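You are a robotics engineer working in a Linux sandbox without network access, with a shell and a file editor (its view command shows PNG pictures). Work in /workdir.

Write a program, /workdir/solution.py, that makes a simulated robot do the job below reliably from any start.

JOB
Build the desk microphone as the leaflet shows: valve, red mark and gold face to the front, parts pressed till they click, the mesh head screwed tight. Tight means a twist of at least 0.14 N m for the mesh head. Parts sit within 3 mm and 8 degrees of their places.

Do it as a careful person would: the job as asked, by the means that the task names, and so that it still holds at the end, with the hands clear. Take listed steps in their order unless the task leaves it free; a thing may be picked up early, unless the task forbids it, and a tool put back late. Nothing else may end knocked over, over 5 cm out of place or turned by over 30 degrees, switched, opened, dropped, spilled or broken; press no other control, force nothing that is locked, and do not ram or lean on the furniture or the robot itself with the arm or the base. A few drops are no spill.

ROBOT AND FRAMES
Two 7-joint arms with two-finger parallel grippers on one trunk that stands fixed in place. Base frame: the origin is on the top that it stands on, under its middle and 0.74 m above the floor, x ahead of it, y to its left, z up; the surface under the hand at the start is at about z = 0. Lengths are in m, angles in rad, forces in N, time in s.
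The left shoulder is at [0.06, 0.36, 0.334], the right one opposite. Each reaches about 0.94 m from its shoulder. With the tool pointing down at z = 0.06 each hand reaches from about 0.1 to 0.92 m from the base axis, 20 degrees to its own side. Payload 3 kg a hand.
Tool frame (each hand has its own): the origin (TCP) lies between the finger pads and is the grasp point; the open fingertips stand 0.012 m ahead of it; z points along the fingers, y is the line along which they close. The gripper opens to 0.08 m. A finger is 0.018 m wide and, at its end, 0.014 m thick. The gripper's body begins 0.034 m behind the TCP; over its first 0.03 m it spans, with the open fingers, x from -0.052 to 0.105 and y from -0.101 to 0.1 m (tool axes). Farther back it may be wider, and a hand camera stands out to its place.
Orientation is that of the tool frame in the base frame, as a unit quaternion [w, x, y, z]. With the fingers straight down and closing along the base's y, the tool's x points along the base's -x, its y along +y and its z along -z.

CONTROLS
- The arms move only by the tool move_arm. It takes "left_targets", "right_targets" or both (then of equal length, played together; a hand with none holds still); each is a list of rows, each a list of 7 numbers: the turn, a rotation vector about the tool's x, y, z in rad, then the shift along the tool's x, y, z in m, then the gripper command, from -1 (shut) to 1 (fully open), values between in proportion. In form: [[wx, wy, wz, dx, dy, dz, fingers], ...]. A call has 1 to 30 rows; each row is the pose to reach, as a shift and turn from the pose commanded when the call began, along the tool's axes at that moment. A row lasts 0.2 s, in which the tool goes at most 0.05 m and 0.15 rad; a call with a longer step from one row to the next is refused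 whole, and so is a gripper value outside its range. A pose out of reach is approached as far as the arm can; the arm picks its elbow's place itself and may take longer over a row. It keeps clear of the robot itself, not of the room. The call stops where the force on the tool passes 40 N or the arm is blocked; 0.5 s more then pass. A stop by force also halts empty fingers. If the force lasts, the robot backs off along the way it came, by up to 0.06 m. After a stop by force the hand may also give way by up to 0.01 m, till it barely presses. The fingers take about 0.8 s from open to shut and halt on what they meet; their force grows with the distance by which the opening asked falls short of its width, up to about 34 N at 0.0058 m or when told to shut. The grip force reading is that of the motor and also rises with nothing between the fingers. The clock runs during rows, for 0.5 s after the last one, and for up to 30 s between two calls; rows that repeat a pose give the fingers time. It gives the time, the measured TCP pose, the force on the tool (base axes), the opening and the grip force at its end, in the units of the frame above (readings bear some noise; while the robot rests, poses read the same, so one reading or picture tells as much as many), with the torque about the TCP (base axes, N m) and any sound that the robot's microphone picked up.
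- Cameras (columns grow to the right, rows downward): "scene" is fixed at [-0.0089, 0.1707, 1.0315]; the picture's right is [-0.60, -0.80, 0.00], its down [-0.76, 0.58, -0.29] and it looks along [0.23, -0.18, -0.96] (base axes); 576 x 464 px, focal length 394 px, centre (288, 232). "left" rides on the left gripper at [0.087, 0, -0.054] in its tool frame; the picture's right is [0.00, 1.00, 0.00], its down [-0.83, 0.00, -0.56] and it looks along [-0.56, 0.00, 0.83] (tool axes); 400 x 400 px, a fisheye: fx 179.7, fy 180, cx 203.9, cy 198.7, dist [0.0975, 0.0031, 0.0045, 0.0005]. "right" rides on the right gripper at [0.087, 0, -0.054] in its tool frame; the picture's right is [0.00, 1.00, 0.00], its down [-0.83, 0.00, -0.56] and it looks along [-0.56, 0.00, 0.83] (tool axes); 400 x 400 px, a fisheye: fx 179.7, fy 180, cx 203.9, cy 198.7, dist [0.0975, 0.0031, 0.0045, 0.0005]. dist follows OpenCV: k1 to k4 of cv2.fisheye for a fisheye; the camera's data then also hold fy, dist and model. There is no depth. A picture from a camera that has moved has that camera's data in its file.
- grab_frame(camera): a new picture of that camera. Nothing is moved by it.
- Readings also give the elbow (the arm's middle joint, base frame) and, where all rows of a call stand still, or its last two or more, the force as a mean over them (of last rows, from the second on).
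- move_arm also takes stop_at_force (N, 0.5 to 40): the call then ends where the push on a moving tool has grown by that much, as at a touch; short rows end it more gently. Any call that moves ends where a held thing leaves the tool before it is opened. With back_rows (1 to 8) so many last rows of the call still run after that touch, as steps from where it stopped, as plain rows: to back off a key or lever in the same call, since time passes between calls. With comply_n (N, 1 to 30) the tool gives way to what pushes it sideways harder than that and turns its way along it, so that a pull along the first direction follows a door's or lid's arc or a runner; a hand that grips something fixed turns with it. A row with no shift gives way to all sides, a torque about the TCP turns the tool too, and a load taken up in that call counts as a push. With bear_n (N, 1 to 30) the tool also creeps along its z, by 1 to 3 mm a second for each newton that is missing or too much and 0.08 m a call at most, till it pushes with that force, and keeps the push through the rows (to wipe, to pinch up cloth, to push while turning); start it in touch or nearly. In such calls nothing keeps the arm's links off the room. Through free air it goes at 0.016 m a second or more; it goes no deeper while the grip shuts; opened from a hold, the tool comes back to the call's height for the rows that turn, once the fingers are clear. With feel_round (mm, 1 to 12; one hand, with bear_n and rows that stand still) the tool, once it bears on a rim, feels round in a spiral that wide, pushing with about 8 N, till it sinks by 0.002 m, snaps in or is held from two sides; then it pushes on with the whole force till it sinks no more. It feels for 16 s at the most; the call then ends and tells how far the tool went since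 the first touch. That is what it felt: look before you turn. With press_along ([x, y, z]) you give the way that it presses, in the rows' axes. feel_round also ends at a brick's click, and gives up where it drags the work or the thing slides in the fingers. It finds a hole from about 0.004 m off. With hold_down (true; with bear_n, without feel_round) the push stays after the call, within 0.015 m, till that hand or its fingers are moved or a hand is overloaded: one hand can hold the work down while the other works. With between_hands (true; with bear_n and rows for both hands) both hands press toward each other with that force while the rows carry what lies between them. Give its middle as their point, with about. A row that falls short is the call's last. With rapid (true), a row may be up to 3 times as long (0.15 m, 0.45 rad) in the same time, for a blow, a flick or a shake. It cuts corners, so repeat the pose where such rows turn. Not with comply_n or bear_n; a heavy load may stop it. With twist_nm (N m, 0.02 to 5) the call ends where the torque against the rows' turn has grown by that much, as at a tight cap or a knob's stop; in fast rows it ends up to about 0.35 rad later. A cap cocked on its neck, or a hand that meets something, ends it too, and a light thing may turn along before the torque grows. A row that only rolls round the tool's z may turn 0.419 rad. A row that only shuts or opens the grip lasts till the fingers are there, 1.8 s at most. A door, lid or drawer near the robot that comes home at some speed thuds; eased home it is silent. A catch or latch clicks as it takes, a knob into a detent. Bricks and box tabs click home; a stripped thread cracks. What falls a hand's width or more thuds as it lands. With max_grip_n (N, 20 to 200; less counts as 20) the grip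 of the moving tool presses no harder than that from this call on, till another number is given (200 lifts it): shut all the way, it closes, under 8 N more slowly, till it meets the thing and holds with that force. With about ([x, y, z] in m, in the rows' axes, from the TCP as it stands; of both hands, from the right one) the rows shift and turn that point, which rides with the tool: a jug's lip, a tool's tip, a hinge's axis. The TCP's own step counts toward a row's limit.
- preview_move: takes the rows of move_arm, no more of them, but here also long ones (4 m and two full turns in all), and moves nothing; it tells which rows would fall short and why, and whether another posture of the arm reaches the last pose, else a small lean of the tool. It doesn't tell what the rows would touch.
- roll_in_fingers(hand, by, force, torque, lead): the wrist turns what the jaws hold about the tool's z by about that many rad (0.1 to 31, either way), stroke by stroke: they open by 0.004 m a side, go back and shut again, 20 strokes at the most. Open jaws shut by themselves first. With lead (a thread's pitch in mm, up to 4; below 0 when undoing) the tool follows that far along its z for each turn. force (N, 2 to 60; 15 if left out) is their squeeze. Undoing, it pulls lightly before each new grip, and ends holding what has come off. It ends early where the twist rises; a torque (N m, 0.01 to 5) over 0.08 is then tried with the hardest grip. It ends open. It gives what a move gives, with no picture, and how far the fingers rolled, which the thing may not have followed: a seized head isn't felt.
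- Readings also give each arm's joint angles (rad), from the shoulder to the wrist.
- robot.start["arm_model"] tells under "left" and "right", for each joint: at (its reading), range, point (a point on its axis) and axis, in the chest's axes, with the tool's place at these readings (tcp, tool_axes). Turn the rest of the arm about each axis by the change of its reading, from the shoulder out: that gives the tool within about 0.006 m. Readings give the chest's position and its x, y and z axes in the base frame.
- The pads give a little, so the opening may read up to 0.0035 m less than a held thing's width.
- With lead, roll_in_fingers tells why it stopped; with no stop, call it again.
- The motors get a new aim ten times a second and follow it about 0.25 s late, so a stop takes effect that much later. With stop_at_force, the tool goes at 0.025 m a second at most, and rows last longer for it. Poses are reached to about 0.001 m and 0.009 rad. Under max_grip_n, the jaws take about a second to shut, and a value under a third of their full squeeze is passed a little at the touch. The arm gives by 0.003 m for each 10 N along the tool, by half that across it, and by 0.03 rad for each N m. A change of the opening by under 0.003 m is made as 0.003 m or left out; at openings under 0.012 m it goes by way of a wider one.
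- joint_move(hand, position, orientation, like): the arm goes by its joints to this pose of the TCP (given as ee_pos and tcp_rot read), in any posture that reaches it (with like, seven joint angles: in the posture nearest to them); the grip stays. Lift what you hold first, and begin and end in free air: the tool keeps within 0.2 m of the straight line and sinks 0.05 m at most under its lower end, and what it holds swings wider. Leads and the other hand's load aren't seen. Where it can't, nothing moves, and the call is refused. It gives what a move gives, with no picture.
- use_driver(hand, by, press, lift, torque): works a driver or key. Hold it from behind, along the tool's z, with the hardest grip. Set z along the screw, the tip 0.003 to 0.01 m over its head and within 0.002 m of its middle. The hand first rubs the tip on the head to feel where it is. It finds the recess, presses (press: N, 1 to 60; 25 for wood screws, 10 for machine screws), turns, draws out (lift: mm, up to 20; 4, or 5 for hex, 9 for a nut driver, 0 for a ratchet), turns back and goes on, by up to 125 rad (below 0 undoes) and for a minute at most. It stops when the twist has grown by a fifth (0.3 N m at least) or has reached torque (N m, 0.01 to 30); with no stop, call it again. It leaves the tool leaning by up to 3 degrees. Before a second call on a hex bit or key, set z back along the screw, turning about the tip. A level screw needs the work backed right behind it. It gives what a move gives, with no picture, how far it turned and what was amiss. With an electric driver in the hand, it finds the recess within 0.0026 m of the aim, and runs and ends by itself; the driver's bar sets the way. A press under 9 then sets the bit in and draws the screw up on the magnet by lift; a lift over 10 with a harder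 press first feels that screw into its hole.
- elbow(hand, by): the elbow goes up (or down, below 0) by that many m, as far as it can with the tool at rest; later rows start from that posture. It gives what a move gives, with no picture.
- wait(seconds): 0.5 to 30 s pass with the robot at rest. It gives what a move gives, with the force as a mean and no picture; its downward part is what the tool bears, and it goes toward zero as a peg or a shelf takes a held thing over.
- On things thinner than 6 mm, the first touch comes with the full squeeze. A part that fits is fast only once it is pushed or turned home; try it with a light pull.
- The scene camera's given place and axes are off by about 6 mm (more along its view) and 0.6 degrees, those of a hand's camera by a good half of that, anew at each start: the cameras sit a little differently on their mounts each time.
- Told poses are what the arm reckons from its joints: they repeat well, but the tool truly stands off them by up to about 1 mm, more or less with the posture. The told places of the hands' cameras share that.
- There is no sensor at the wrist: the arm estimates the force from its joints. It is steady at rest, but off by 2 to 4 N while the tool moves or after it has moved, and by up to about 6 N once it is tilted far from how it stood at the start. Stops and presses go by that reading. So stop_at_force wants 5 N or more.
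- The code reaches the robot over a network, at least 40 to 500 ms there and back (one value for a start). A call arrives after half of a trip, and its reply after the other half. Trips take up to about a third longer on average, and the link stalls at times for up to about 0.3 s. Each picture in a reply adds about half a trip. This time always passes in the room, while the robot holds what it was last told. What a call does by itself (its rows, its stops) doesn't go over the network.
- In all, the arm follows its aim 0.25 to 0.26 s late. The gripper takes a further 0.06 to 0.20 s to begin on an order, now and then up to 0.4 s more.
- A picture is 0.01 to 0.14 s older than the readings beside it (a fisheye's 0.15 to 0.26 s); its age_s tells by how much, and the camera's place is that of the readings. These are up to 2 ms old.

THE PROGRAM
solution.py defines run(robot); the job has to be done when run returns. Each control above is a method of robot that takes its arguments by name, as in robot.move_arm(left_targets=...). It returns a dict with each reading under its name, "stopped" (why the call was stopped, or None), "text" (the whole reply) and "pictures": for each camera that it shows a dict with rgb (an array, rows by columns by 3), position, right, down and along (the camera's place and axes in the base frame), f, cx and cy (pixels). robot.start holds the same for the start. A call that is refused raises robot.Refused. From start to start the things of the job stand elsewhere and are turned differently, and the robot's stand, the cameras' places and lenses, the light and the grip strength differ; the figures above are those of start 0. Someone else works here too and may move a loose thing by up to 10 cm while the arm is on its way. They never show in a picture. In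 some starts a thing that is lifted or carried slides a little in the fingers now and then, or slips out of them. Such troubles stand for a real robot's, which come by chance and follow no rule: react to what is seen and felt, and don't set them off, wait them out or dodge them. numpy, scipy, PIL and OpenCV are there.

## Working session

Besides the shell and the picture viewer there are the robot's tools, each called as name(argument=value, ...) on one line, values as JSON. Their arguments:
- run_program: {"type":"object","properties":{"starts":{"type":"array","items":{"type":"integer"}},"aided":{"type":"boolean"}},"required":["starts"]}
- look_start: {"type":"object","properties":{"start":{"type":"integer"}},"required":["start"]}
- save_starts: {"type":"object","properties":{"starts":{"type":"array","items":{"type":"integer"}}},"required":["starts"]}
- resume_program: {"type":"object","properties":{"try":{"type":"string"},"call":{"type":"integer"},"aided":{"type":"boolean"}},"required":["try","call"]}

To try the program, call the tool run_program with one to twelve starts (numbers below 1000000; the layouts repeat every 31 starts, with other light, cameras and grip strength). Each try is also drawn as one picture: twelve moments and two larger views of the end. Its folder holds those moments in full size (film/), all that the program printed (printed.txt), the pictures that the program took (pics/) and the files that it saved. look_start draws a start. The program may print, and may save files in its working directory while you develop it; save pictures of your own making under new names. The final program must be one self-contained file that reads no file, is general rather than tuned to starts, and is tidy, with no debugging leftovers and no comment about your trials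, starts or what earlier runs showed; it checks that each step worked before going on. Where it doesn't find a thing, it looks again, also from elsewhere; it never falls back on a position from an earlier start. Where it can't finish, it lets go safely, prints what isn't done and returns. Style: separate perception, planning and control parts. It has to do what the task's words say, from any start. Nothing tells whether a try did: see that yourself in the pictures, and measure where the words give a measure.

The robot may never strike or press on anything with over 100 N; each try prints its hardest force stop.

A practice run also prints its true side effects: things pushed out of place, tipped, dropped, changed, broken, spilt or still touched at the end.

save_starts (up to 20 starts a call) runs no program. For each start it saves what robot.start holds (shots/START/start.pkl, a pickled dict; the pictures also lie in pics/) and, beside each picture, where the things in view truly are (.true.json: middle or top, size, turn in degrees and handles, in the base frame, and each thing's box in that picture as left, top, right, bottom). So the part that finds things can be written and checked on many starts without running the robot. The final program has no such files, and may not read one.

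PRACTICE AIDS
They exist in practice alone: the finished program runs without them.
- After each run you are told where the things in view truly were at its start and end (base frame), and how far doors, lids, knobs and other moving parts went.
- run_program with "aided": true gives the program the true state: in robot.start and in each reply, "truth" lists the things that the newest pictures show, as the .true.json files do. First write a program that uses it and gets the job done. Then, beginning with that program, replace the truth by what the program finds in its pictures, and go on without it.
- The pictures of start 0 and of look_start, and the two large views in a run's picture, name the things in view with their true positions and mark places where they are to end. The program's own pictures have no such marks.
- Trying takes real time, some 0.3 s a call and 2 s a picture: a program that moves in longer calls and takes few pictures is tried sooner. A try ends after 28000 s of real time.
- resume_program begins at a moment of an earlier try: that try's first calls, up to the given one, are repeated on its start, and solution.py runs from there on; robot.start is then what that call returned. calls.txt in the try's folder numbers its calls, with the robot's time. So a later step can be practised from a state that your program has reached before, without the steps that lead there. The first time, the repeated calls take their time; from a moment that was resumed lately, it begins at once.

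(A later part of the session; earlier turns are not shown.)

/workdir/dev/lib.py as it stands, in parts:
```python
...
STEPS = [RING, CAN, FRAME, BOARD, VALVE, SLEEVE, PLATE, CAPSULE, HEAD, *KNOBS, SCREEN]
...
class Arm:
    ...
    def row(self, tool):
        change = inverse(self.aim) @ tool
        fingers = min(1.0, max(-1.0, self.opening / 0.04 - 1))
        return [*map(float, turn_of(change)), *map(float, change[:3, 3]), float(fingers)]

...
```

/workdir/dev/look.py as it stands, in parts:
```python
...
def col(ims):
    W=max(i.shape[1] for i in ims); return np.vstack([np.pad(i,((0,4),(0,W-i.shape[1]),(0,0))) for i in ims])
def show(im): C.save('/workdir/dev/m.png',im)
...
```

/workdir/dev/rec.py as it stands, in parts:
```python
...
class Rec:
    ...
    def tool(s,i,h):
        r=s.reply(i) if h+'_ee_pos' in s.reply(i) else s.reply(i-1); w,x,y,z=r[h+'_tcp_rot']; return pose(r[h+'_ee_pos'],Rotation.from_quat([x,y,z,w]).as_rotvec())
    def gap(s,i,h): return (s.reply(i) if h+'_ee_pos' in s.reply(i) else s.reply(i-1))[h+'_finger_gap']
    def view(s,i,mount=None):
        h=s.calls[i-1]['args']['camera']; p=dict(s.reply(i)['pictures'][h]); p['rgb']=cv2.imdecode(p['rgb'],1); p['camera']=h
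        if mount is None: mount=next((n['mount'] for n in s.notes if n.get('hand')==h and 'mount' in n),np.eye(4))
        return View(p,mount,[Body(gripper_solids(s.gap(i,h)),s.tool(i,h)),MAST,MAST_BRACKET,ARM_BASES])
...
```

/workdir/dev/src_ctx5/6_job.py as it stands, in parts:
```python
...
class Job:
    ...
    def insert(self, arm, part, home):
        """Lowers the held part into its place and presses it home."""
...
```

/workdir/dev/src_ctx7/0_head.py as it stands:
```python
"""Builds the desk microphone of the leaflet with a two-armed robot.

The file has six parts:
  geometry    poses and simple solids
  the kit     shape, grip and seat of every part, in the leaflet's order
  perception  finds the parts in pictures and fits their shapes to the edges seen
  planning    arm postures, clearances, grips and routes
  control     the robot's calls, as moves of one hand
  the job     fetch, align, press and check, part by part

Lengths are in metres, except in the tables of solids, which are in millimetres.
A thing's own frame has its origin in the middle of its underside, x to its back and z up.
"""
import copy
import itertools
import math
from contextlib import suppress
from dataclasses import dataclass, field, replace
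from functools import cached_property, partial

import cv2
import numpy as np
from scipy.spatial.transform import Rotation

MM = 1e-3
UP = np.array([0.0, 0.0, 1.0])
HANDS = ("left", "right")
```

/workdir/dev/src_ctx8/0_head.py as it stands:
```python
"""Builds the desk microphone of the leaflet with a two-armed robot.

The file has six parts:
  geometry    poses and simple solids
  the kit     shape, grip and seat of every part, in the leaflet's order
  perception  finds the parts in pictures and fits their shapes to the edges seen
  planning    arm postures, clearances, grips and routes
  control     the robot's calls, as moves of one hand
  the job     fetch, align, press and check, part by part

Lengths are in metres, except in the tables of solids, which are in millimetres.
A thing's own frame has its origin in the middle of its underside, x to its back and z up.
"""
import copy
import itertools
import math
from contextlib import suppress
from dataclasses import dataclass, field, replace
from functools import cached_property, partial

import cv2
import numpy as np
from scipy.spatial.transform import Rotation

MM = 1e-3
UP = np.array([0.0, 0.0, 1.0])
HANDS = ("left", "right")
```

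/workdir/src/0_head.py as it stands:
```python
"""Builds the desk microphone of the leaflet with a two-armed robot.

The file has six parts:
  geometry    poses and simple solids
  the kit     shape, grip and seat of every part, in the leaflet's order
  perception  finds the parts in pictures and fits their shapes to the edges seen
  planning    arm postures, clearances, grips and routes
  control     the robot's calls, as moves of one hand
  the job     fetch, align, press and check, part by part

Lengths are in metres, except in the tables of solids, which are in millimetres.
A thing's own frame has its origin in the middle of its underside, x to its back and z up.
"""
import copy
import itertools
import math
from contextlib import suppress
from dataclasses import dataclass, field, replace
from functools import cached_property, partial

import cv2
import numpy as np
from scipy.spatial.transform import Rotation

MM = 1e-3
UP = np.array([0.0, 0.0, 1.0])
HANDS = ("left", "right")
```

```bash
cd /workdir && sed -n 330,800p src/6_job.py
```

```text
    def see_fitted(self, arm, part):
        """Whether a part sits in its place on the microphone, as far as a fresh look shows."""
        view = arm.look().behind(self.bench.bodies(part))
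        place = self.bench.place(part)
        found = fit([view], part.at(place), freedom(1 * MM, 1 * MM, 2 * MM, yaw=0.03 * part.keyed))
        log('after', inverse(self.bench.seat(part)) @ found.pose, found.support, found.count)  #DEV
        note('after', part=part.name, hand=arm.hand, mount=arm.mount, place=place)  #DEV
        return found.count < 30 or found.support >= 0.35 and length((found.pose - place)[:3, 3]) < 3 * MM


class Fitter:
    """Takes one part at a time and presses it home."""

    FIRM, HARDEST = 13, 30  # presses: for a part without a latch, and the most for one with (N)
    NEARLY_HOME = 3.5 * MM
    HEAD_DROP = 2.5 * MM  # the head is let go just above its thread, where it centres itself
    AWKWARD = 6           # a transfer that costs more is split in two if that is easier

    def __init__(self, scout):
        self.scout, self.pilot, self.bench = scout, scout.pilot, scout.bench
        self.arms = scout.arms
        self.arm = self.hold = self.source = None  # of the part that is held

    def install(self, part):
        """One try at fitting a part, from wherever the last try ended."""
        if self.arm and not self.holds_on():
            self.bench.last_seen[part] = self.arm.tool[:3, 3]
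            self.let_go(0)
        self.scout.locate_missing()
        if not self.arm:
            self.fetch(part)
        self.set_in(part)

    # ---- taking

    def transfer(self, part, holds, source, target):
        """The best way to take a part at source and set it at target."""
        def spaces(arm, hold):
            taking = self.pilot.free_space(arm, pick_opening(hold))
            return taking, self.pilot.free_space(arm, release_opening(hold), part)

        return cheapest(plan_transfer(part, hold, source, target, [spaces(arm, hold) for arm in self.arms.values()])
                        for hold in holds)

    def fetch(self, part):
        """Picks a part up for setting it in; out of a tight corner, by way of a free spot on the bench."""
        source, seat = self.bench.places[part], self.bench.seat(part)
        plan = self.transfer(part, [part.hold], source, seat)
        if plan.cost > self.AWKWARD and not part.slot:
            for spot in parking_spots(self.bench.obstacles(part), 3):
                parking = standing(*spot, yaw_of(seat))
                detour = self.transfer(part, [part.hold, *part.spare_holds], source, parking)
                if detour.cost + 3 < plan.cost and self.transfer(part, [part.hold], parking, seat).cost < self.AWKWARD:
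                    self.pick(part, detour)
                    self.put_down([parking])
                    plan = self.transfer(part, [part.hold], parking, seat)
                    break
        if plan.hand is None:
            if not part.slot:
                self.bench.lose(part)
            raise Trouble(f"neither hand can get at the {part.name}")
        self.pick(part, plan)

    def pick(self, part, plan):
        log('plan', part.name, plan.hand, 'cost', float(plan.cost), 'pitch %.0f' % -math.degrees(math.asin(plan.take.low[2, 0])), plan.take.posture.round(1), 'slack %.0f' % (plan.take.slack * 1000))  #DEV
        arm, opening = self.arms[plan.hand], pick_opening(plan.hold)
        grip = inverse(self.bench.places[part]) @ plan.take.low
        arm.fingers(opening)
        if part.slot and plan.hold.flat:
            self.scout.see_face(arm, part)
        self.pilot.approach(arm, plan.take)
        low = self.scout.see_standing(arm, part) @ grip
        if best_stroke(self.pilot.free_space(arm, opening), low, plan.take.height, least=-0.005).posture is None:
            raise Trouble(f"the {part.name} has to be taken another way")
        try:
            self.grasp(arm, part, plan.hold, grip, low)
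        except Trouble:
            arm.fingers(opening)
            arm.move(raised(low, plan.take.height), 0.08)
            raise
        arm.rise(0.02, 0.04) or arm.move(raised(low, plan.take.height), 0.1)
        self.check_hold()

    def grasp(self, arm, part, hold, grip, low):
        if stopped := arm.move(raised(low, 0.03), 0.08) or arm.move(low, 0.025, stop_at_force=10):
            log('stop', stopped[:60])  #DEV
            arm.barred.append(low)
            if not part.slot:
                self.bench.lose(part)
            raise Trouble(f"the fingers did not get down to the {part.name}")
        place = self.scout.see_standing(arm, part)
        error = inverse(place @ grip) @ arm.tool
        log('at grip', error)  #DEV
        if length(error[:3, 3]) > 0.8 * MM or hold.flat and length(turn_of(error)) > 0.025:
            arm.move(place @ grip @ inverse(arm.tool) @ arm.aim, 0.02)
        held = inverse(arm.tool) @ place
        if hold.flat:
            point = np.array(hold.point) * MM
            held = pose(carried(held, point), turn_of(inverse(grip))) @ pose(-point)
        held[1, 3] -= carried(held, np.array(hold.point) * MM)[1]
        arm.fingers(0, max_grip_n=200)
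        log('gripped', 'gap %.1f' % (arm.gap * 1000), arm.reading('finger_force'), arm.reading('wrist_force'))  #DEV
        if not self.gap_fits(arm, hold):
            raise Trouble(f"the fingers missed the {part.name}")
        self.arm, self.hold, self.source = arm, hold, self.bench.places.pop(part)
        arm.load = arm.gripped = part.at(held)
        self.bench.held = part
        arm.look(); note('gripped', part=part.name, hand=arm.hand, mount=arm.mount, held=held); true_slide(arm, part, True)  #DEV

    @staticmethod
    def gap_fits(arm, hold):
        return max(0.4, hold.width - 5) < arm.gap / MM < hold.width + 2

    def holds_on(self):
        return self.gap_fits(self.arm, self.hold)

    def check_hold(self):
        if not self.holds_on():
            raise Trouble(f"the {self.bench.held.name} slipped out of the fingers")

    # ---- setting down

    def stroke_to(self, target):
        arm, part = self.arm, self.bench.held
        space = self.pilot.free_space(arm, release_opening(self.hold))
        return plan_setting(part, arm.load.pose, target, space, arm.joints)

    def put_down(self, places=()):
        """Stands the held part at one of the places, or else where it came from or on a free spot."""
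        arm, part = self.arm, self.bench.held
        spots = [] if part.slot else parking_spots(self.bench.obstacles(), 5)
        for place in [*places, self.source, *(standing(*spot, yaw_of(self.source)) for spot in spots)]:
            if (stroke := self.stroke_to(place)).posture is not None:
                self.pilot.approach(arm, stroke)
                self.check_hold()
                stood = stroke.low @ arm.load.pose
                self.scout.see_load(arm, arm.look())
                self.enter(part, stood @ inverse(arm.load.pose))
                self.bench.places[part] = stood
                return self.let_go(stroke.height)
        raise Trouble(f"there is no place to put the {part.name} down")

    def set_in(self, part):
        arm, rig = self.arm, self.arm.rig
        stroke = self.stroke_to(self.bench.seat(part))
        if stroke.posture is None or self.hold is not part.hold:
            self.put_down()
            raise Trouble(f"the {part.name} has to be taken another way")
        self.pilot.approach(arm, stroke)
        home = stroke.low
        for height in (0.004, 0.003):
            self.check_hold()
            home = self.home(part, home)
            arm.settle(raised(home, part.entry * MM + height))
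        log('before', inverse(raised(home, part.entry * MM + height)) @ arm.tool)  #DEV
        due = self.bench.latches + part.clicks
        try:
            if part is HEAD:
                self.cap(raised(home, self.HEAD_DROP))
            else:
                self.enter(part, home)
                self.fasten(part, home, due)
        except Trouble:
            arm.move(raised(home, stroke.height), 0.03, stop_at_force=25)
            raise
        self.bench.fitted[part] = inverse(self.bench.places[FOOT]) @ self.bench.seat(part)
        self.bench.latches = max(due, rig.latched)
        self.let_go(stroke.height + 0.01)
        if rig.latched < due and part is not HEAD or not self.scout.see_fitted(arm, part):
            raise Defect(f"the {part.name} did not stay in its place")

    def home(self, part, planned):
        """The tool pose at which the held part is home, turned about as planned if the part is round."""
        yaw = yaw_of(planned @ self.arm.load.pose)
        seat = self.scout.see_seat(self.arm, part)
        return (seat if part.keyed else standing(*seat[:2, 3], yaw, seat[2, 3])) @ inverse(self.arm.load.pose)

    def height_over(self, home):
        return self.arm.tool[2, 3] - home[2, 3]

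    def lower(self, home):
        """Lowers the held part until something bears it. Returns whether it is then nearly home."""
        arm = self.arm
        for _ in range(6):
            stopped = None
            for level, speed in ((0.008, 0.015), (-0.005, 0.008)):
                if not stopped and arm.aim[2, 3] > home[2, 3] + level:
                    stopped = arm.rise(home[2, 3] + level - arm.aim[2, 3], speed, stop_at_force=6)
            touch = self.height_over(home)
            log('touch %.1f' % (touch * 1000), arm.reading('wrist_force'), (arm.tool - home)[:2, 3] * 1000)  #DEV
            if stopped == FELL_SHORT:
                arm.barred.append(home)
                raise Trouble(stopped)
            if touch > self.NEARLY_HOME:
                arm.push(7)
                arm.push(4)
                log('borne %.1f' % (self.height_over(home) * 1000), arm.reading('wrist_force'), (arm.tool - home)[:2, 3] * 1000)  #DEV
                arm.ease()
            if not self.NEARLY_HOME < self.height_over(home) < touch - 1.5 * MM:
                break
        return self.height_over(home) <= self.NEARLY_HOME

    def enter(self, part, home):
        """Gets the held part down into its place, trying ever farther aside while it meets a rim."""
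        axes = (home @ self.arm.load.pose)[:3, :2]
        for offset in probe_offsets(part):
            aside = pose(axes @ offset) @ home
            if offset.any():
                self.arm.rise(0.005, 0.02)
                self.arm.settle(raised(aside, self.height_over(home)), 0.01)
            self.check_hold()
            if self.lower(home):
                return
        raise Trouble(f"the {part.name} does not go in")

    def press(self, part, home, due):
        """Presses ever harder until the latch clicks; a part that has none is pressed down firmly."""
        arm, rig = self.arm, self.arm.rig
        P = []  #DEV
        for step in (8, *[3] * 14):
            arm.push(step)
            P.append('%.1f:%.0f,%.0f,%.0f' % (self.height_over(home) * 1000, *arm.force))  #DEV
            pressed = rig.latched >= due and (part.clicks or arm.force[2] >= self.FIRM)
            if pressed or arm.force[2] >= self.HARDEST or self.height_over(home) < -4 * MM:
                break
        log('press', *P)  #DEV
        arm.ease()
        if rig.latched < due:
            raise Trouble(f"the {part.name} does not click")

    def fasten(self, part, home, due):
        """Presses a part home and opens the fingers; once more if a latch is heard to come loose at that."""
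        for _ in range(3):
            self.press(part, home, due)
            self.arm.fingers(release_opening(self.hold), rows=3)
            if self.arm.rig.latched >= due:
                return
            self.arm.fingers(0)
        raise Trouble(f"the {part.name} does not stay latched")

    def cap(self, above_thread):
        """Lowers the head over the capsule without leaning on anything: a sideways push unlatches the plate."""
        for _ in range(3):
            if not self.arm.move(above_thread, 0.012, stop_at_force=6):
                return
            log('cap stop %.1f' % (self.height_over(above_thread) * 1000), self.arm.reading('wrist_force'))  #DEV
            if self.height_over(above_thread) < 2 * MM:
                return
        raise Trouble("the mesh head does not go over the capsule")

    def let_go(self, rise):
        arm, opening = self.arm, release_opening(self.hold)
        if arm.opening != opening:
            arm.fingers(opening)
        arm.load = self.arm = self.hold = self.bench.held = None
        if rise:
            arm.rise(rise)


class HeadDriver:
    """Screws the head down, stroke by stroke.

    The plate under the head unlatches at a sideways push of a few newtons. So the fingers first feel for the
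    head's axis, close in two stages and only when they stand on it, and the robot listens after every step.
    """

    GRIP_HEIGHT = 34.5 * MM
    WIDE, NARROW = 0.07, 0.0575       # openings for coming down, and between grips
    GRIP_FORCE = 11                   # the fingers slip before the foot turns (N)
    GIVE = 0.15 * MM                  # of finger and microphone, for each newton that the grip's motor feels
    STEP = 0.16                       # rad
    FREE_RUN, LONGEST_RUN = 18.2, 30  # the head turns freely for at least and at most so long (rad)
    TIGHT = 0.19                      # N m, with a margin for the noise of the reading

    def __init__(self, scout):
        self.scout, self.pilot, self.bench = scout, scout.pilot, scout.bench
        self.turned = 0.0
        self.arm = self.span = None
        self.origin = None            # the tool on the head's axis, turned as it is for a grip
        self.width = None             # the opening at which both fingers just touch

    def tighten(self):
        self.scout.locate_missing()
        seat = self.bench.seat(HEAD)
        sweep = cheapest(plan_sweep(self.pilot.free_space(arm, self.WIDE), carried(seat, UP * self.GRIP_HEIGHT),
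                                    yaw_of(seat)) for arm in self.pilot.arms.values())
        if sweep.hand is None:
            raise Trouble("neither hand can turn the mesh head")
        log('sweep', sweep.hand, sweep.stroke.posture.round(1), sweep.span, inverse(seat) @ sweep.stroke.low)  #DEV
        self.arm = arm = self.pilot.arms[sweep.hand]
        arm.fingers(self.WIDE)
        self.pilot.approach(arm, sweep.stroke)
        self.scout.check_things(arm.look(), FOOT)
        self.origin, self.span = sweep.stroke.low.copy(), sweep.span
        self.origin[:2, 3] = self.bench.seat(HEAD)[:2, 3]
        try:
            if stopped := arm.move(self.origin, 0.025, stop_at_force=8):
                raise Trouble(f"the fingers did not get round the mesh head: {stopped}")
            self.feel_axis()
            self.screw()
            self.check_mark()
        finally:
            arm.fingers(self.WIDE)
            arm.rise(sweep.stroke.height)

    @property
    def popped(self):
        return self.arm.rig.latched < self.bench.latches

    @property
    def off_axis(self):
        """Where the tool stands from the head's axis, along and across its fingers as they are turned for a grip."""
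        return (inverse(self.origin) @ self.arm.tool)[:2, 3]

    def tool_at(self, angle, along=0.0, down=0.0):
        return self.origin @ pose(turn=(0, 0, angle)) @ pose((along, 0, down))

    def spin(self, angle, **offsets):
        """Turns the tool about the head's axis by the last joint alone."""
        turn = angle - turn_of(inverse(self.origin) @ self.arm.tool)[2]
        stopped = self.arm.swing(spun(self.arm.hand, self.arm.joints, turn), self.tool_at(angle, **offsets))
        if stopped and "left the tool" not in stopped:
            raise Trouble(f"the hand does not turn: {stopped}")

    def touch(self, angle, side):
        """Moves the open hand sideways till a finger meets the head. Returns how far off the axis that was."""
        arm, start = self.arm, self.tool_at(angle)
        for shift in np.arange(0.7, 7, 0.35) * MM:
            arm.move(start @ pose((0, side * shift, 0)), 0.01)
            if (push := arm.reading("finger_force")) > 0.55:
                reached = (inverse(start) @ arm.tool)[1, 3]
                note('touch', shift=shift, reached=reached, push=push)  #DEV
                arm.move(start, 0.01)
                return reached - side * push * self.GIVE
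        raise Trouble("the fingers do not feel the mesh head")

    def feel_axis(self):
        """Finds the head's axis and width by touching it from four sides."""
        directions, middles, plays = [], [], []
        self.arm.fingers(self.NARROW + 4 * MM)
        self.arm.fingers(self.NARROW)
        for angle in (self.span, 0):
            self.spin(angle)
            ends = [self.touch(angle, side) for side in (1, -1)]
            directions.append(self.tool_at(angle)[:2, 1])
            middles.append(np.mean(ends))
            plays.append(ends[0] - ends[1])
        log('axis', np.linalg.solve(directions, middles) * 1000, 'plays', np.array(plays) * 1000, [n['push'] for n in _REC['notes'] if n['kind'] == 'touch'][-4:])  #DEV
        if abs(plays[0] - plays[1]) > 1.5 * MM or not 1.5 * MM < np.mean(plays) < 7 * MM:
            raise Trouble("the fingers' touches on the mesh head do not agree")
        self.origin[:2, 3] += np.linalg.solve(directions, middles)
        self.width = self.NARROW - np.mean(plays) - 0.6 * MM
        self.relatch()

    def line_up(self):
        """Turns the open hand back for a grip, and shakes its joints loose till it stands midway round the head."""
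        self.spin(0)
        for tolerance in np.linspace(0.35, 0.7, 12) * MM:
            if abs(error := self.off_axis[1]) < tolerance:
                return
            note('nudge', error=error)  #DEV
            aim = self.arm.aim @ pose((0, -0.3 * error, 0))
            self.arm.play([aim @ pose(turn=(0, 0, turn)) for turn in (0.06, 0.12, 0.06, 0)])
        raise Trouble("the hand does not settle on the mesh head's axis")

    def grip(self):
        self.line_up()
        self.arm.fingers(self.width + 1.1 * MM, rows=3)
        self.arm.fingers(self.width - self.GRIP_FORCE / GRIP_STIFFNESS - 0.1 * MM, rows=2)
        excess = self.arm.reading("finger_force") - self.GRIP_FORCE
        self.width += 0.3 * np.clip(excess, -4, 4) / GRIP_STIFFNESS

    def relatch(self):
        """A plate that has come unlatched takes again when it is set straight and let go."""
        for _ in range(3):
            if self.popped:
                self.grip()
                self.spin(0, down=2 * MM)
                self.arm.fingers(self.NARROW, rows=8)
        if self.popped:
            raise Defect("the head plate came unlatched")

    def screw(self):
        """Runs the head down in long strokes, then feels for the tight spot in short ones."""
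        twists = [0.0, 0.0]
        while np.mean(twists[-2:]) < self.TIGHT or min(twists[-2:]) < 0.8 * self.TIGHT:
            if self.turned > self.LONGEST_RUN:
                raise Defect("the mesh head does not get tight")
            angle = 0.1 if twists[-1] >= 0.09 else np.clip(self.FREE_RUN - self.turned, 0.2, self.span)
            twists.append(self.stroke(angle))

    def stroke(self, angle):
        """Grips, turns and lets go. Returns the twist that the head bore at the end."""
        arm = self.arm
        self.grip()
        along = self.off_axis[0]
        p0 = self.off_axis * 1000; track = [np.zeros(2)]  #DEV
        reached, step = 0.0, angle / math.ceil(angle / self.STEP - 0.01)
        while reached < angle - step / 2 and not self.popped:
            reached += step
            self.spin(reached, along=along, down=0.6 * MM + reached * HEAD_LEAD)
            track.append((inverse(self.tool_at(reached, along)) @ arm.tool)[:2, 3] * 1000)  #DEV
        if (popped := self.popped) and reached:
            reached -= step / 2
            self.spin(reached, along=along, down=2 * MM)
        self.turned += reached
        borne = arm.reading("moment")[2]
        f1 = arm.reading("finger_force")  #DEV
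        arm.fingers(self.NARROW, rows=3)
        note('stroke', angle=angle, turned=self.turned, F=f1, twist=borne - arm.reading("moment")[2], p0=p0, track=np.abs(track).max(), truth=truth_of(arm.rig, 'mesh head', 'head plate', 'microphone foot'))  #DEV
        if popped:
            self.relatch()
            self.feel_axis()
            return 0.0
        return borne - arm.reading("moment")[2]

    def check_mark(self):
        self.spin(0)
        view = self.arm.look().behind(self.bench.bodies(PLATE))
        place = self.bench.place(PLATE)
        turned = best_turn([view], PLATE, place)
        S = [n for n in _REC['notes'] if n['kind'] == 'stroke']; log('strokes', len(S), 'nudges', sum(n['kind'] == 'nudge' for n in _REC['notes']), 'max off %.1f' % max(n['track'] for n in S), ' '.join('%.1f:%.0fN:%.0f' % (n['turned'], n['F'], n['twist'] * 100) for n in S[-8:]), S[-1]['truth'])  #DEV
        log('mark', inverse(place) @ turned)  #DEV
        note('mark', hand=self.arm.hand, mount=self.arm.mount, place=place)  #DEV


def persist(step, *arguments, tries=6):
    """Tries a step until it goes without trouble."""
    for tries_left in reversed(range(tries)):
        try:
            return step(*arguments)
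        except Trouble as trouble:
            log('TROUBLE', trouble)  #DEV
            if not tries_left:
                raise
            print(f"Trying again: {trouble}.")


def run(robot):
    rig = Rig(robot)
    pilot = Pilot(rig, Bench())
    scout = Scout(pilot)
    fitter = Fitter(scout)
    steps = [("find the parts", scout.survey)]
    for part in STEPS:
        steps.append((f"fit the {part.name}", partial(fitter.install, part)))
        if part is HEAD:
            steps.append(("screw the mesh head tight", HeadDriver(scout).tighten))
    restore_state(rig, pilot.bench, steps)  #DEV
    try:
        while steps:
            log('-----', steps[0][0]); note_state(rig, pilot.bench, steps[0][0])  #DEV
            persist(steps[0][1])
            steps.pop(0)
        print("The microphone is built.")
    except (Trouble, Defect) as reason:
        log('GAVE UP', reason)  #DEV
        print(f"Stopped: {reason}. Not done: {', '.join(name for name, _ in steps)}.")
    with suppress(Trouble):
        if fitter.arm and fitter.holds_on():
            persist(fitter.put_down, tries=3)
    for arm in rig.arms.values():
        with suppress(Trouble):
            persist(pilot.rest, arm, tries=3)
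```

```bash
cd /workdir && cat dev/build.py && ls dev && cat dev/rec.py && cat dev/h1.py && cat dev/S dev/L
```

```text
"build.py [dev|final]: dev/lib.py always; solution.py with or without the development lines"
import glob, sys
text = "\n\n".join(open(f).read().strip("\n") + "\n" for f in sorted(glob.glob('/workdir/src/*.py')))
open('/workdir/dev/lib.py', 'w').write(text + open('/workdir/dev/hooks.py').read())
final = "".join(l for l in text.splitlines(True) if not l.rstrip().endswith("#DEV"))
if sys.argv[1:] == ['final']:
    open('/workdir/solution.py', 'w').write(final)
elif sys.argv[1:] == ['dev']:
    open('/workdir/solution.py', 'w').write(text + open('/workdir/dev/hooks.py').read())
print(final.count("\n"), "lines")
D14.pkl
D15.pkl
E009.pkl
L
S
__pycache__
a.txt
b.txt
body.py
build.py
c1.py
c2.py
c3.py
c4.py
cam.py
count
d1.py
d2.py
d3.py
d4.py
d5.py
d6.py
d7.py
d8.py
d9.py
e_head.py
e_head2.py
e_prev.py
e_slip.py
ed.py
exp.py
f1.py
f2.py
f3.py
f4.py
fit0.py
geo.py
h1.py
hooks.py
hx.py
kin.py
lib.py
look.py
m.png
m2.png
mk.py
p1.py
p2.py
par.pkl
par2.pkl
plan0.py
r.py
rec.py
resume.py
rig.py
s1.py
s2.py
sheet.py
solution_016.py
src_ctx5
src_ctx7
src_ctx8
sv.py
t1.py
t2.py
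t3.py
t4.py
t5.py
t6.py
t7.py
t8.py
t9.py
v1.py
v2.py
x1.py
x2.py
x3.py
x4.py
x5.py
x6.py
x7.py
x8.py
x9.py
"loads a recorded run"
from look import *
class Rec:
    def __init__(s,run):
        s.R=pickle.load(open(f'/workdir/runs/{run}/rec.pkl','rb')); s.calls=s.R['calls']; s.notes=s.R['notes']
    def reply(s,i): return s.calls[i-1]['reply']
    def tool(s,i,h):
        r=s.reply(i) if h+'_ee_pos' in s.reply(i) else s.reply(i-1); w,x,y,z=r[h+'_tcp_rot']; return pose(r[h+'_ee_pos'],Rotation.from_quat([x,y,z,w]).as_rotvec())
    def gap(s,i,h): return (s.reply(i) if h+'_ee_pos' in s.reply(i) else s.reply(i-1))[h+'_finger_gap']
    def view(s,i,mount=None):
        h=s.calls[i-1]['args']['camera']; p=dict(s.reply(i)['pictures'][h]); p['rgb']=cv2.imdecode(p['rgb'],1); p['camera']=h
        if mount is None: mount=next((n['mount'] for n in s.notes if n.get('hand')==h and 'mount' in n),np.eye(4))
        return View(p,mount,[Body(gripper_solids(s.gap(i,h)),s.tool(i,h)),MAST,MAST_BRACKET,ARM_BASES])
    def find(s,kind,part=None): return [n for n in s.notes if n['kind']==kind and (part is None or n.get('part')==part)]
"support of held fits against assumed drop"
import sys,glob; sys.path.insert(0,'/workdir/dev')
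from rec import *
from multiprocessing import Pool
PN={p.name:p for p in STEPS}
def loads(run):
    r=Rec(run); out=[]; g=None
    for n in r.notes:
        if n['kind']=='gripped': g=n; k=0
        if n['kind']=='load' and g is not None and n['part']==g['part']:
            k+=1
            if k==1: out.append((run,n['call'],PN[n['part']],g['held'],r.view(n['call'],n['mount']),r.tool(n['call'],n['hand'])))
    return out
def at(view,part,held,tool,drop):
    solids=[s.moved(held@pose((0,0,-drop*MM))) for s in part.solids]
    return fit([view],Body(solids,tool),freedom(1*MM,0.3*MM,1*MM,0.002,0.012,0.002,axes=tool))
D=[-20,-15,-10,-5,0,5,10,15,20]
def one(run): return [(run,c,p.name,[at(v,p,h,t,d).support for d in D]) for run,c,p,h,v,t in loads(run)]
if __name__=='__main__':
    runs=[f.split('/')[-2] for f in sorted(glob.glob('/workdir/runs/0[456][0458]*/rec.pkl')) if 'gripped' in open(f.replace('rec.pkl','log.txt')).read()]
    with Pool(2) as p: R=sum(p.map(one,runs),[])
    pickle.dump(R,open('/tmp/h1.pkl','wb'))
    np.set_printoptions(precision=2,suppress=True,linewidth=170)
    for name in PN:
        S=np.array([x[3] for x in R if x[2]==name]); m=S[:,4]-np.delete(S,[3,4,5],1).max(1)
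        print('%-16s'%name,len(S),np.median(S,0),'nominal',np.sort(S[:,4])[:3],'margin',np.sort(m)[:4],round(np.median(m),2))
    for x in R:
        if x[:2] in(('060_start118',369),('060_start110',460)): print(x[:3],np.array(x[3]))
#!/bin/bash
# short summary of runs matching a prefix
for d in /workdir/runs/$1*; do echo "== $(basename $d) $(tail -1 $d/log.txt | tr -s ' ')"; grep -E "TROUBLE|GAVE|Traceback|Error|strokes| mark |heard: (pop|thud|crack)|REFUSED" $d/log.txt | sed 's/  */ /g; s/\[ /[/g; s/ \]/]/g' | cut -c1-${2:-170}
python - $d <<'PY'
import sys,re,numpy as np
part=''; out=[]
for l in open(sys.argv[1]+'/log.txt'):
    if '-----' in l: part=l.split('-----')[1].strip().split()[-1]
    m=re.search(r'TRUE SLIDE \[(.*)\] tilt (\S+)',l)
    if m:
        p=np.array(m[1].split(),float)
        if np.abs(p).max()>1.6 or float(m[2])>2: out.append(f'{l.split()[0]} {part} {p} t{m[2]}')
if out: print('SLIDES',*out,sep='; ')
PY
done
#!/bin/bash
cut -c1-${2:-175} /workdir/runs/$1/log.txt | sed 's/  */ /g; s/stop: stopped in row/STOP/; s/the force on the tool changed.*//; s/\[ /[/g; s/ \]/]/g'
```

```bash
cd /workdir && cat dev/devtail.py 2>/dev/null || ls src dev/*.txt; cat dev/resume.py; cat dev/look.py; cat dev/ed.py; ls; ls runs 2>/dev/null | tail -20
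```

```text
dev/a.txt
dev/b.txt

src:
0_head.py
1_geometry.py
2_kit.py
3_perception.py
4_planning.py
5_control.py
6_job.py
"resume.py 'step prefix' COUNT RUN...: solution.py = dev build that restores each RUN's state at that step (COUNT steps, 0 = all)"
import sys,pickle,glob,subprocess,numpy as np
subprocess.run(['python','/workdir/dev/build.py','dev'],stdout=subprocess.DEVNULL)
sys.path.insert(0,'/workdir/dev'); import lib
from lib import *
step,count,runs=sys.argv[1],int(sys.argv[2]),sys.argv[3:]
states=[]
for run in runs:
    R=pickle.load(open(f'/workdir/runs/{run}/rec.pkl','rb'))
    S=[n for n in R['notes'] if n['kind']=='state' and n['step'].startswith(step)]
    if S: S=dict(S[0]); call=S['call']
    else:
        call=int([l for l in R['log'] if '----- '+step in l][0].split()[0]); N=[n for n in R['notes'] if n['call']<=call]
        head=[n for n in N if n['kind']=='after'][-1]['place']; foot=head@pose(-np.array(HEAD.seat)*MM)
        rack=[n for n in N if n['kind']=='standing' and n['part']=='green board'][0]['place']@inverse(in_slot(BOARD,np.eye(4)))
        tr=R['start']['truth']; kn=[t for t in tr if 'knob' in t['name']]; lf=[t for t in tr if 'leaflet' in t['name']][0]
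        places={'foot':foot,'rack':rack,'pop screen':in_slot(SCREEN,rack),'leaflet':standing(*lf['centre'][:2],math.radians(lf['yaw']+90))}
        for k,t in zip(KNOBS,kn): places[k.name]=standing(*t['centre'][:2])
        mounts={n['hand']:n['mount'] for n in N if 'mount' in n}
        S=dict(step='screw the mesh head tight',places={k:v.tolist() for k,v in places.items()},fitted={p.name:pose(np.array(p.seat)*MM).tolist() for p in STEPS[:9]},latched=0,
               arms={h:dict(mount=np.array(mounts.get(h,np.eye(4))).tolist(),opening=0.064) for h in HANDS})
    while R['calls'][call-1]['name']=='grab_frame' or 'reply' not in R['calls'][call-1]: call-=1
    r=R['calls'][call-1]['reply']; S['key']=[*r['left_ee_pos'],*r['right_ee_pos']]; S['count']=count
    states.append(S); print(run,'call',call, 'time', r.get('time'), [l.strip()[:60] for l in open(f'/workdir/runs/{run}/calls.txt') if l.split()[0].rstrip(':.')==str(call)])
open('/workdir/solution.py','a').write(f'''
_STATES={states!r}
_run2=run
def run(robot):
    global STATE
    key=np.array([*robot.start['left_ee_pos'],*robot.start['right_ee_pos']])
    STATE=min(_STATES,key=lambda S:length(np.array(S['key'])-key)); _run2(robot)
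''')
from exp import *
import cam as C
def virt(v,target,half,n=420,up=UP,bodies=(),g=0.7,ticks=True):
    "perspective view from the camera toward target; plane through target, scale in mm"
    target=np.array(target,float); d=unit(target-v.eye); L=length(target-v.eye); r=unit(np.cross(d,up)); dn=np.cross(d,r); s=2*half/n
    j,i=np.meshgrid(np.arange(n)-(n-1)/2,np.arange(n)-(n-1)/2)
    im=sample(v.rgb,v.project(target+j[...,None]*r*s+i[...,None]*dn*s),cv2.INTER_CUBIC); im=np.clip(np.maximum(im,0)**g*265,0,255).astype(np.uint8)
    for b in bodies:
        P=carried(b.pose,v.outline(b,2.5)[0]) if isinstance(b,Body) else np.atleast_2d(b)
        q=P-v.eye; q=q*(L/(q@d))[:,None]; uv=np.stack([q@r,q@dn],1)/s+(n-1)/2
        for p in uv: cv2.circle(im,tuple((p*16).astype(int)),16,(255,0,0),-1,cv2.LINE_AA,4)
    return im
def ortho(v,o,ex,ey,w,h,k=8,g=0.7):
    "picture warped on a plane; o origin (m), ex, ey unit axes, w=(lo,hi), h=(lo,hi) in mm; ey up"
    X,Y=np.meshgrid(np.arange(w[0]*k,w[1]*k)/k,np.arange(h[1]*k,h[0]*k,-1)/k)
    im=sample(v.rgb,v.project(np.array(o)+X[...,None]*np.array(ex)*MM+Y[...,None]*np.array(ey)*MM),cv2.INTER_CUBIC); im=np.clip(np.maximum(im,0)**g*265,0,255).astype(np.uint8)
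    for x in range(-(-w[0]//5)*5,w[1],5):
        u=int((x-w[0])*k); cv2.line(im,(u,0),(u,8),(255,0,0),1); cv2.putText(im,str(x),(u-8,20),0,0.36,(255,0,0),1)
        for y in range(-(-h[0]//5)*5,h[1],5): cv2.circle(im,(u,int((h[1]-y)*k)),1,(255,0,0),-1)
    for y in range(-(-h[0]//5)*5,h[1],5):
        u=int((h[1]-y)*k); cv2.line(im,(0,u),(8,u),(255,0,0),1); cv2.putText(im,str(y),(10,u+4),0,0.36,(255,0,0),1)
    return im
def side(v,T,w,h,k=8,g=0.7):
    "vertical plane through the axis of pose T, facing the camera"
    ex=unit(np.cross(T[:3,3]-v.eye,T[:3,2])); return ortho(v,T[:3,3],ex,T[:3,2],w,h,k,g)
def row(ims):
    H=max(i.shape[0] for i in ims); return np.hstack([np.pad(i,((0,H-i.shape[0]),(0,4),(0,0))) for i in ims])
def col(ims):
    W=max(i.shape[1] for i in ims); return np.vstack([np.pad(i,((0,4),(0,W-i.shape[1]),(0,0))) for i in ims])
def show(im): C.save('/workdir/dev/m.png',im)
def run_views(run,cal,T):
    S=pickle.load(open(f'/workdir/runs/{run}/shots.pkl','rb')); M={}
    for h,idx in cal.items(): M[h]=calibrate(S,idx,T).mount
    return S,[views_of(S,[i],M.get(s['hand'],np.eye(4)))[0] for i,s in enumerate(S)],M
def sub(f,a,b,n=1):
    f='/workdir/src/'+F[f]; t=open(f).read(); assert t.count(a)>=1,(f,a); open(f,'w').write(t.replace(a,b,n))
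def span(f,a,b,new):
    f='/workdir/src/'+F[f]; t=open(f).read(); i=t.index(a); j=t.index(b,i) if b else len(t); open(f,'w').write(t[:i]+new+t[j:])
F={0:'0_head.py',1:'1_geometry.py',2:'2_kit.py',3:'3_perception.py',4:'4_planning.py',5:'5_control.py',6:'6_job.py'}
dev
pics
runs
shots
solution.py
src
start0
058_start106
058_start107
058_start108
058_start109
058_start110
058_start111
058_start112
058_start113
059_start110
060_start106
060_start109
060_start110
060_start111
060_start112
060_start114
060_start115
060_start118
061_start101
061_start110
061_start118
```

```bash
cd /workdir && cat dev/hooks.py; cat dev/e_slip.py; dev/L 060_start118 170 | sed -n '/fit the body sleeve/,$p' | head -40
```

```text
# ---- development only: recorder and log
import pickle as _pickle, time as _time, traceback as _tb
_REC = dict(calls=[], notes=[], log=[]); _TRUTH = {}
def ps(T): return '%s %s' % ((T[:3, 3] * 1000).round(1), np.degrees(turn_of(T)).round(1))
def log(*a):
    t = _REC['calls'][-1]['reply'].get('time', 0) if _REC['calls'] and _REC['calls'][-1].get('reply') else 0
    _REC['log'].append('%3d %4.0f ' % (len(_REC['calls']), t or 0) + ' '.join(ps(x) if np.shape(x) == (4, 4) else '%.2f' % x if isinstance(x, float) else str(x) for x in a))
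def note(kind, **k): _REC['notes'].append(dict(kind=kind, call=len(_REC['calls']), **k))
def truth_of(rig, *names):
    return ' '.join('%s %s/%.0f/%s' % (t['name'][-5:], t['yaw'], t['foot_top_z'][0] * 1000, t.get('tilt')) for t in rig.readings.get('truth') or () if t['name'] in names)
def true_slide(arm, part, first=False):
    key = {'green board': 'board', 'left knob': 'knob', 'right knob': 'knob'}.get(part.name, part.name)
    ts = [t for t in arm.rig.readings.get('truth') or () if t['name'].endswith(key)]
    if not ts: return None
    t = min(ts, key=lambda t: length(np.array(t['centre']) - arm.tool[:3, 3]))
    p = carried(inverse(arm.tool), np.array(t['centre'])) * 1000
    if first: _TRUTH['p'] = p
    return '%s tilt %s' % ((p - _TRUTH.get('p', p)).round(1), t.get('tilt'))
def note_state(rig, bench, step):
    note('state', step=step, places={t.name: p.tolist() for t, p in bench.places.items()}, fitted={t.name: p.tolist() for t, p in bench.fitted.items()},
         latched=rig.latched, arms={h: dict(mount=a.mount.tolist(), opening=a.opening) for h, a in rig.arms.items()})
def restore_state(rig, bench, steps):
    S = globals().get('STATE')
    if not S: return
    T = {t.name: t for t in [FOOT, RACK, LEAFLET, *STEPS]}
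    bench.places.update({T[n]: np.array(p) for n, p in S['places'].items()}); bench.fitted.update({T[n]: np.array(p) for n, p in S['fitted'].items()})
    rig.latched = bench.latches = S["latched"]
    for h, a in rig.arms.items(): a.mount, a.opening = np.array(S['arms'][h]['mount']), S['arms'][h]['opening']
    while steps[0][0] != S['step']: steps.pop(0)
    if S.get('count'): del steps[S['count']:]
def _pack(reply):
    r = dict(reply); r['pictures'] = {c: {**p, 'rgb': cv2.imencode('.png', np.asarray(p['rgb']))[1]} for c, p in (r.get('pictures') or {}).items()}
    return r
class _Proxy:
    def __init__(s, robot): s._r = robot; s.start = robot.start; s.Refused = robot.Refused; _REC['start'] = _pack(robot.start)
    def __getattr__(s, name):
        def call(**a):
            e = dict(name=name, args=a); _REC['calls'].append(e)
            try: r = getattr(s._r, name)(**a)
            except s.Refused as x:
                e['refused'] = str(x); log('REFUSED', name, x); raise
            e['reply'] = _pack(r)
            extra = [l[:150] for l in r['text'].split('\n') if l.startswith(('heard', 'the ', 'fingers rolled'))]
            if r.get('stopped'): extra.append('stop: ' + r['stopped'][:90])
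            if extra: log('   ~', name, *extra)
            return r
        return call
_run = run
def run(robot):
    np.set_printoptions(precision=3, suppress=True, linewidth=170); t = _time.time()
    try: _run(_Proxy(robot))
    except Exception:
        log(_tb.format_exc()); print(_tb.format_exc()[-600:])
    finally:
        log('real %.0f s, cpu %.0f s' % (_time.time() - t, _time.process_time()))
        _pickle.dump(_REC, open('rec.pkl', 'wb')); open('log.txt', 'w').write('\n'.join(_REC['log']) + '\n')

def run(robot):
    rig=Rig(robot); B=Bench(); pilot=Pilot(rig,B); scout=Scout(pilot); F=Fitter(scout)
    def key(p): return {'green board':'board','left knob':'knob','right knob':'knob'}.get(p.name,p.name)
    def tr(p,near=None):
        ts=[t for t in rig.readings.get('truth') or () if t['name'].endswith(key(p))]
        if near is not None: ts.sort(key=lambda t: length(np.array(t['centre'])-near))
        return ts[0] if ts else None
    def T(t): return standing(*t['centre'][:2],math.radians(t['yaw']+90))
    for p in [FOOT,LEAFLET,*LOOSE_PARTS]: B.places[p]=T(tr(p))
    B.places[KNOBS[1]]=T([t for t in rig.readings['truth'] if 'knob' in t['name']][1])
    s=tr(SCREEN)['centre']; scout.note_rack(standing(s[0],s[1]+0.1))
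    n=0
    for rnd in range(2):
      for part in [VALVE,CAPSULE,BOARD,RING,FRAME,PLATE,KNOBS[0],SLEEVE,HEAD,CAN,SCREEN]:
        if part not in B.places: continue
        if part is SCREEN: SCREEN_BERTH[:]=[Round(0,0,0,1,1)]
        src=B.places[part]; op=pick_opening(part.hold)
        plan=plan_transfer(part,part.hold,src,src,[(pilot.free_space(a,op),pilot.free_space(a,op,part)) for a in rig.arms.values()])
        if plan.hand is None or plan.cost>12: continue
        a=rig.arms[plan.hand]; a.fingers(op)
        try: pilot.approach(a,plan.take)
        except Trouble: continue
        a.look(); a.rig.call('wait',seconds=0.5); low=plan.take.low; out=[]
        for k in range(3):
            t=tr(part,low[:3,3])
            if t is None or t.get('tilt',0)>8: out.append('TIPPED %s'%t); break
            d=np.array(t['centre'][:2])-src[:2,3]
            if not part.slot and length(d)>0.02: out.append('MOVED'); B.places[part]=T(t); break
            lo=low if part.slot else pose((*d,0))@low
            if a.move(lo,0.05,stop_at_force=10): out.append('STOP'); break
            a.fingers(0,max_grip_n=200); t0=rig.readings['time']; n+=1
            def rel():
                t=tr(part,a.tool[:3,3]); return carried(inverse(a.tool),np.array(t['centre']))*1000,t.get('tilt',0)
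            p0,_=rel(); last=p0; ev=[]
            for nm,f in (('r1',lambda:a.rise(0.02,0.04)),('r2',lambda:a.rise(0.06,0.1)),('up',lambda:a.swing(a.joints,raised(a.aim,0.1))),('dn',lambda:a.swing(a.joints,raised(a.aim,-0.1))),('w',lambda:rig.call('wait',seconds=3))):
                f(); p,tilt=rel()
                if length(p-last)>2.2: ev.append('%s@%.1f %s t%s gap%.0f %s'%(nm,rig.readings['time']-t0,(p-last).round(),tilt,a.gap*1000,rig.readings.get('heard') or ''))
                last=p
                if a.gap<0.0004: break
            out.append('#%d %s'%(n,' | '.join(ev)) if ev else '.')
            if a.gap>0.0004: a.move(lo,0.05,stop_at_force=8)
            a.fingers(op)
            if ev: a.move(raised(lo,plan.take.height),0.08); a.look(); a.rig.call('wait',seconds=0.5)
        a.move(raised(low,plan.take.height),0.08)
        if any(o!='.' for o in out): print(part.name,'%.0fs'%rig.readings['time'],*out)
    print('lifts',n)
350 0 ----- fit the body sleeve
350 0 plan body sleeve right cost 2.88 pitch 10 [1.1 0.5 0.2 1.9 0.1 0.7 -1.6] slack 4
357 0 check body sleeve [172.4 254.2 0.] [0. 0. -0.] 0.94 165
361 0 check body sleeve [172.1 254.3 0.] [0. 0. -0.] 0.79 217
361 0 at grip [0.5 -0.1 0.3] [-0. 0.2 -0.1]
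362 439 gripped gap 53.3 40.90 [-1.5, -1.6, 1.0]
369 0 TRUE SLIDE [2.7 -0.8 19.6] tilt 0
369 0 held [0.3 0.2 -0.] [-0. 0.2 0.] 0.31 194 slid [-0.9 0.1 10.1] [0. 5.6 -0.] 0.43
369 0 check foot [265.9 -92.9 0.] [0. 0. 6.2] 0.90 63
369 0 base frame [0. -0.3 0.] [0. 0. 0.] 0.69 65
373 0 TRUE SLIDE [1.8 -0.2 19.8] tilt 3
373 0 held [-0.2 0.5 -0.2] [-0.1 0.1 0.] 0.29 195 slid [2.2 0.6 8.] [-0.1 -2.1 0.] 0.43
373 0 check foot [265.8 -92.7 0.] [0. 0. 6.2] 0.92 63
373 0 base frame [0.1 0. 0.] [0. 0. 0.] 0.58 74
375 452 before [0. -0.2 0.8] [0.1 -0.1 0.]
376 456 ~ move_arm STOP 18 (right hand): 
376 456 touch 20.4 [-0.5, -0.5, 0.9] [0.073 -0.326]
378 458 borne 20.3 [-2.1, -3.3, 9.4] [0.173 -0.226]
383 462 ~ move_arm STOP 2 (right hand): 
383 462 touch 24.9 [1.3, -6.1, 1.5] [0.573 0.574]
385 463 borne 23.8 [0.6, -6.0, 9.2] [0.873 0.274]
390 468 ~ move_arm STOP 4 (right hand): 
390 468 touch 25.0 [3.1, -5.5, 2.7] [-0.127 0.374]
392 470 borne 23.7 [1.5, -4.3, 5.9] [-0.527 -0.326]
396 473 ~ move_arm STOP 3 (right hand): 
396 473 touch 23.3 [-0.4, -4.0, 0.2] [-1.327 -0.626]
398 475 borne 20.5 [-0.5, -0.9, -0.1] [-1.127 -0.826]
400 476 ~ move_arm STOP 2 (right hand): 
400 476 touch 20.8 [-0.1, -0.3, 0.2] [-1.127 -0.826]
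402 478 borne 20.0 [0.6, -4.5, 6.7] [-1.327 -0.826]
407 483 ~ move_arm STOP 3 (right hand): 
407 483 touch 20.0 [0.4, 0.0, 1.2] [-0.527 -0.526]
409 484 borne 19.9 [-1.1, -2.6, 9.6] [-0.327 -0.426]
414 488 ~ move_arm STOP 2 (right hand): 
414 488 touch 23.3 [-1.5, -1.1, 1.4] [0.373 -0.126]
416 490 borne 20.6 [-3.5, 0.4, 1.4] [0.273 -0.526]
418 492 ~ move_arm STOP 2 (right hand): 
418 492 touch 20.0 [-1.9, -0.9, 0.5] [0.173 -0.426]
420 494 borne 19.9 [-3.2, -3.6, 9.1] [0.273 -0.326]
425 498 ~ move_arm STOP 2 (right hand): 
```

View /workdir/start0/pics/000_scene.png

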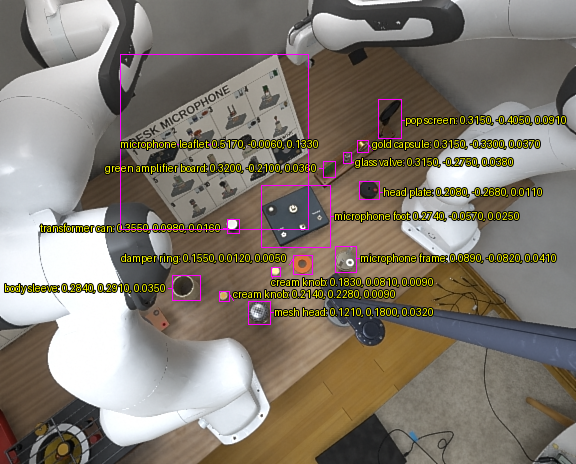

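```bash
cd /workdir && python dev/build.py dev && cat > dev/h2.py <<'E'
import sys; sys.path.insert(0,'/workdir/dev')
from rec import *
PN={p.name:p for p in STEPS}
def pairs(run):
    r=Rec(run); out=[]; g=None
    for n in r.notes:
        if n['kind']=='gripped': g=n; k=0
        if n['kind']=='load' and g is not None and n['part']==g['part']:
            k+=1
            if k<=2: out.append(dict(run=run,k=k,call=n['call'],part=PN[n['part']],held=g['held'],v0=r.view(g['call'],g['mount']),t0=r.tool(g['call'],g['hand']),v1=r.view(n['call'],n['mount']),t1=r.tool(n['call'],n['hand']),gap=r.gap(n['call'],n['hand'])))
    return out
if __name__=='__main__':
    P=[p for p in pairs(sys.argv[1]) if p['k']==1]
    def crop(v): return cv2.resize((v.rgb[110:330,120:290]**0.7*255).astype(np.uint8),None,fx=1.15,fy=1.15,interpolation=cv2.INTER_CUBIC)
    ims=[row([crop(p['v0']),crop(p['v1'])]) for p in P]
    show(col([row(ims[i:i+4]) for i in range(0,len(ims),4)]))
E
python dev/h2.py 060_start109
```

```text
2112 lines
```

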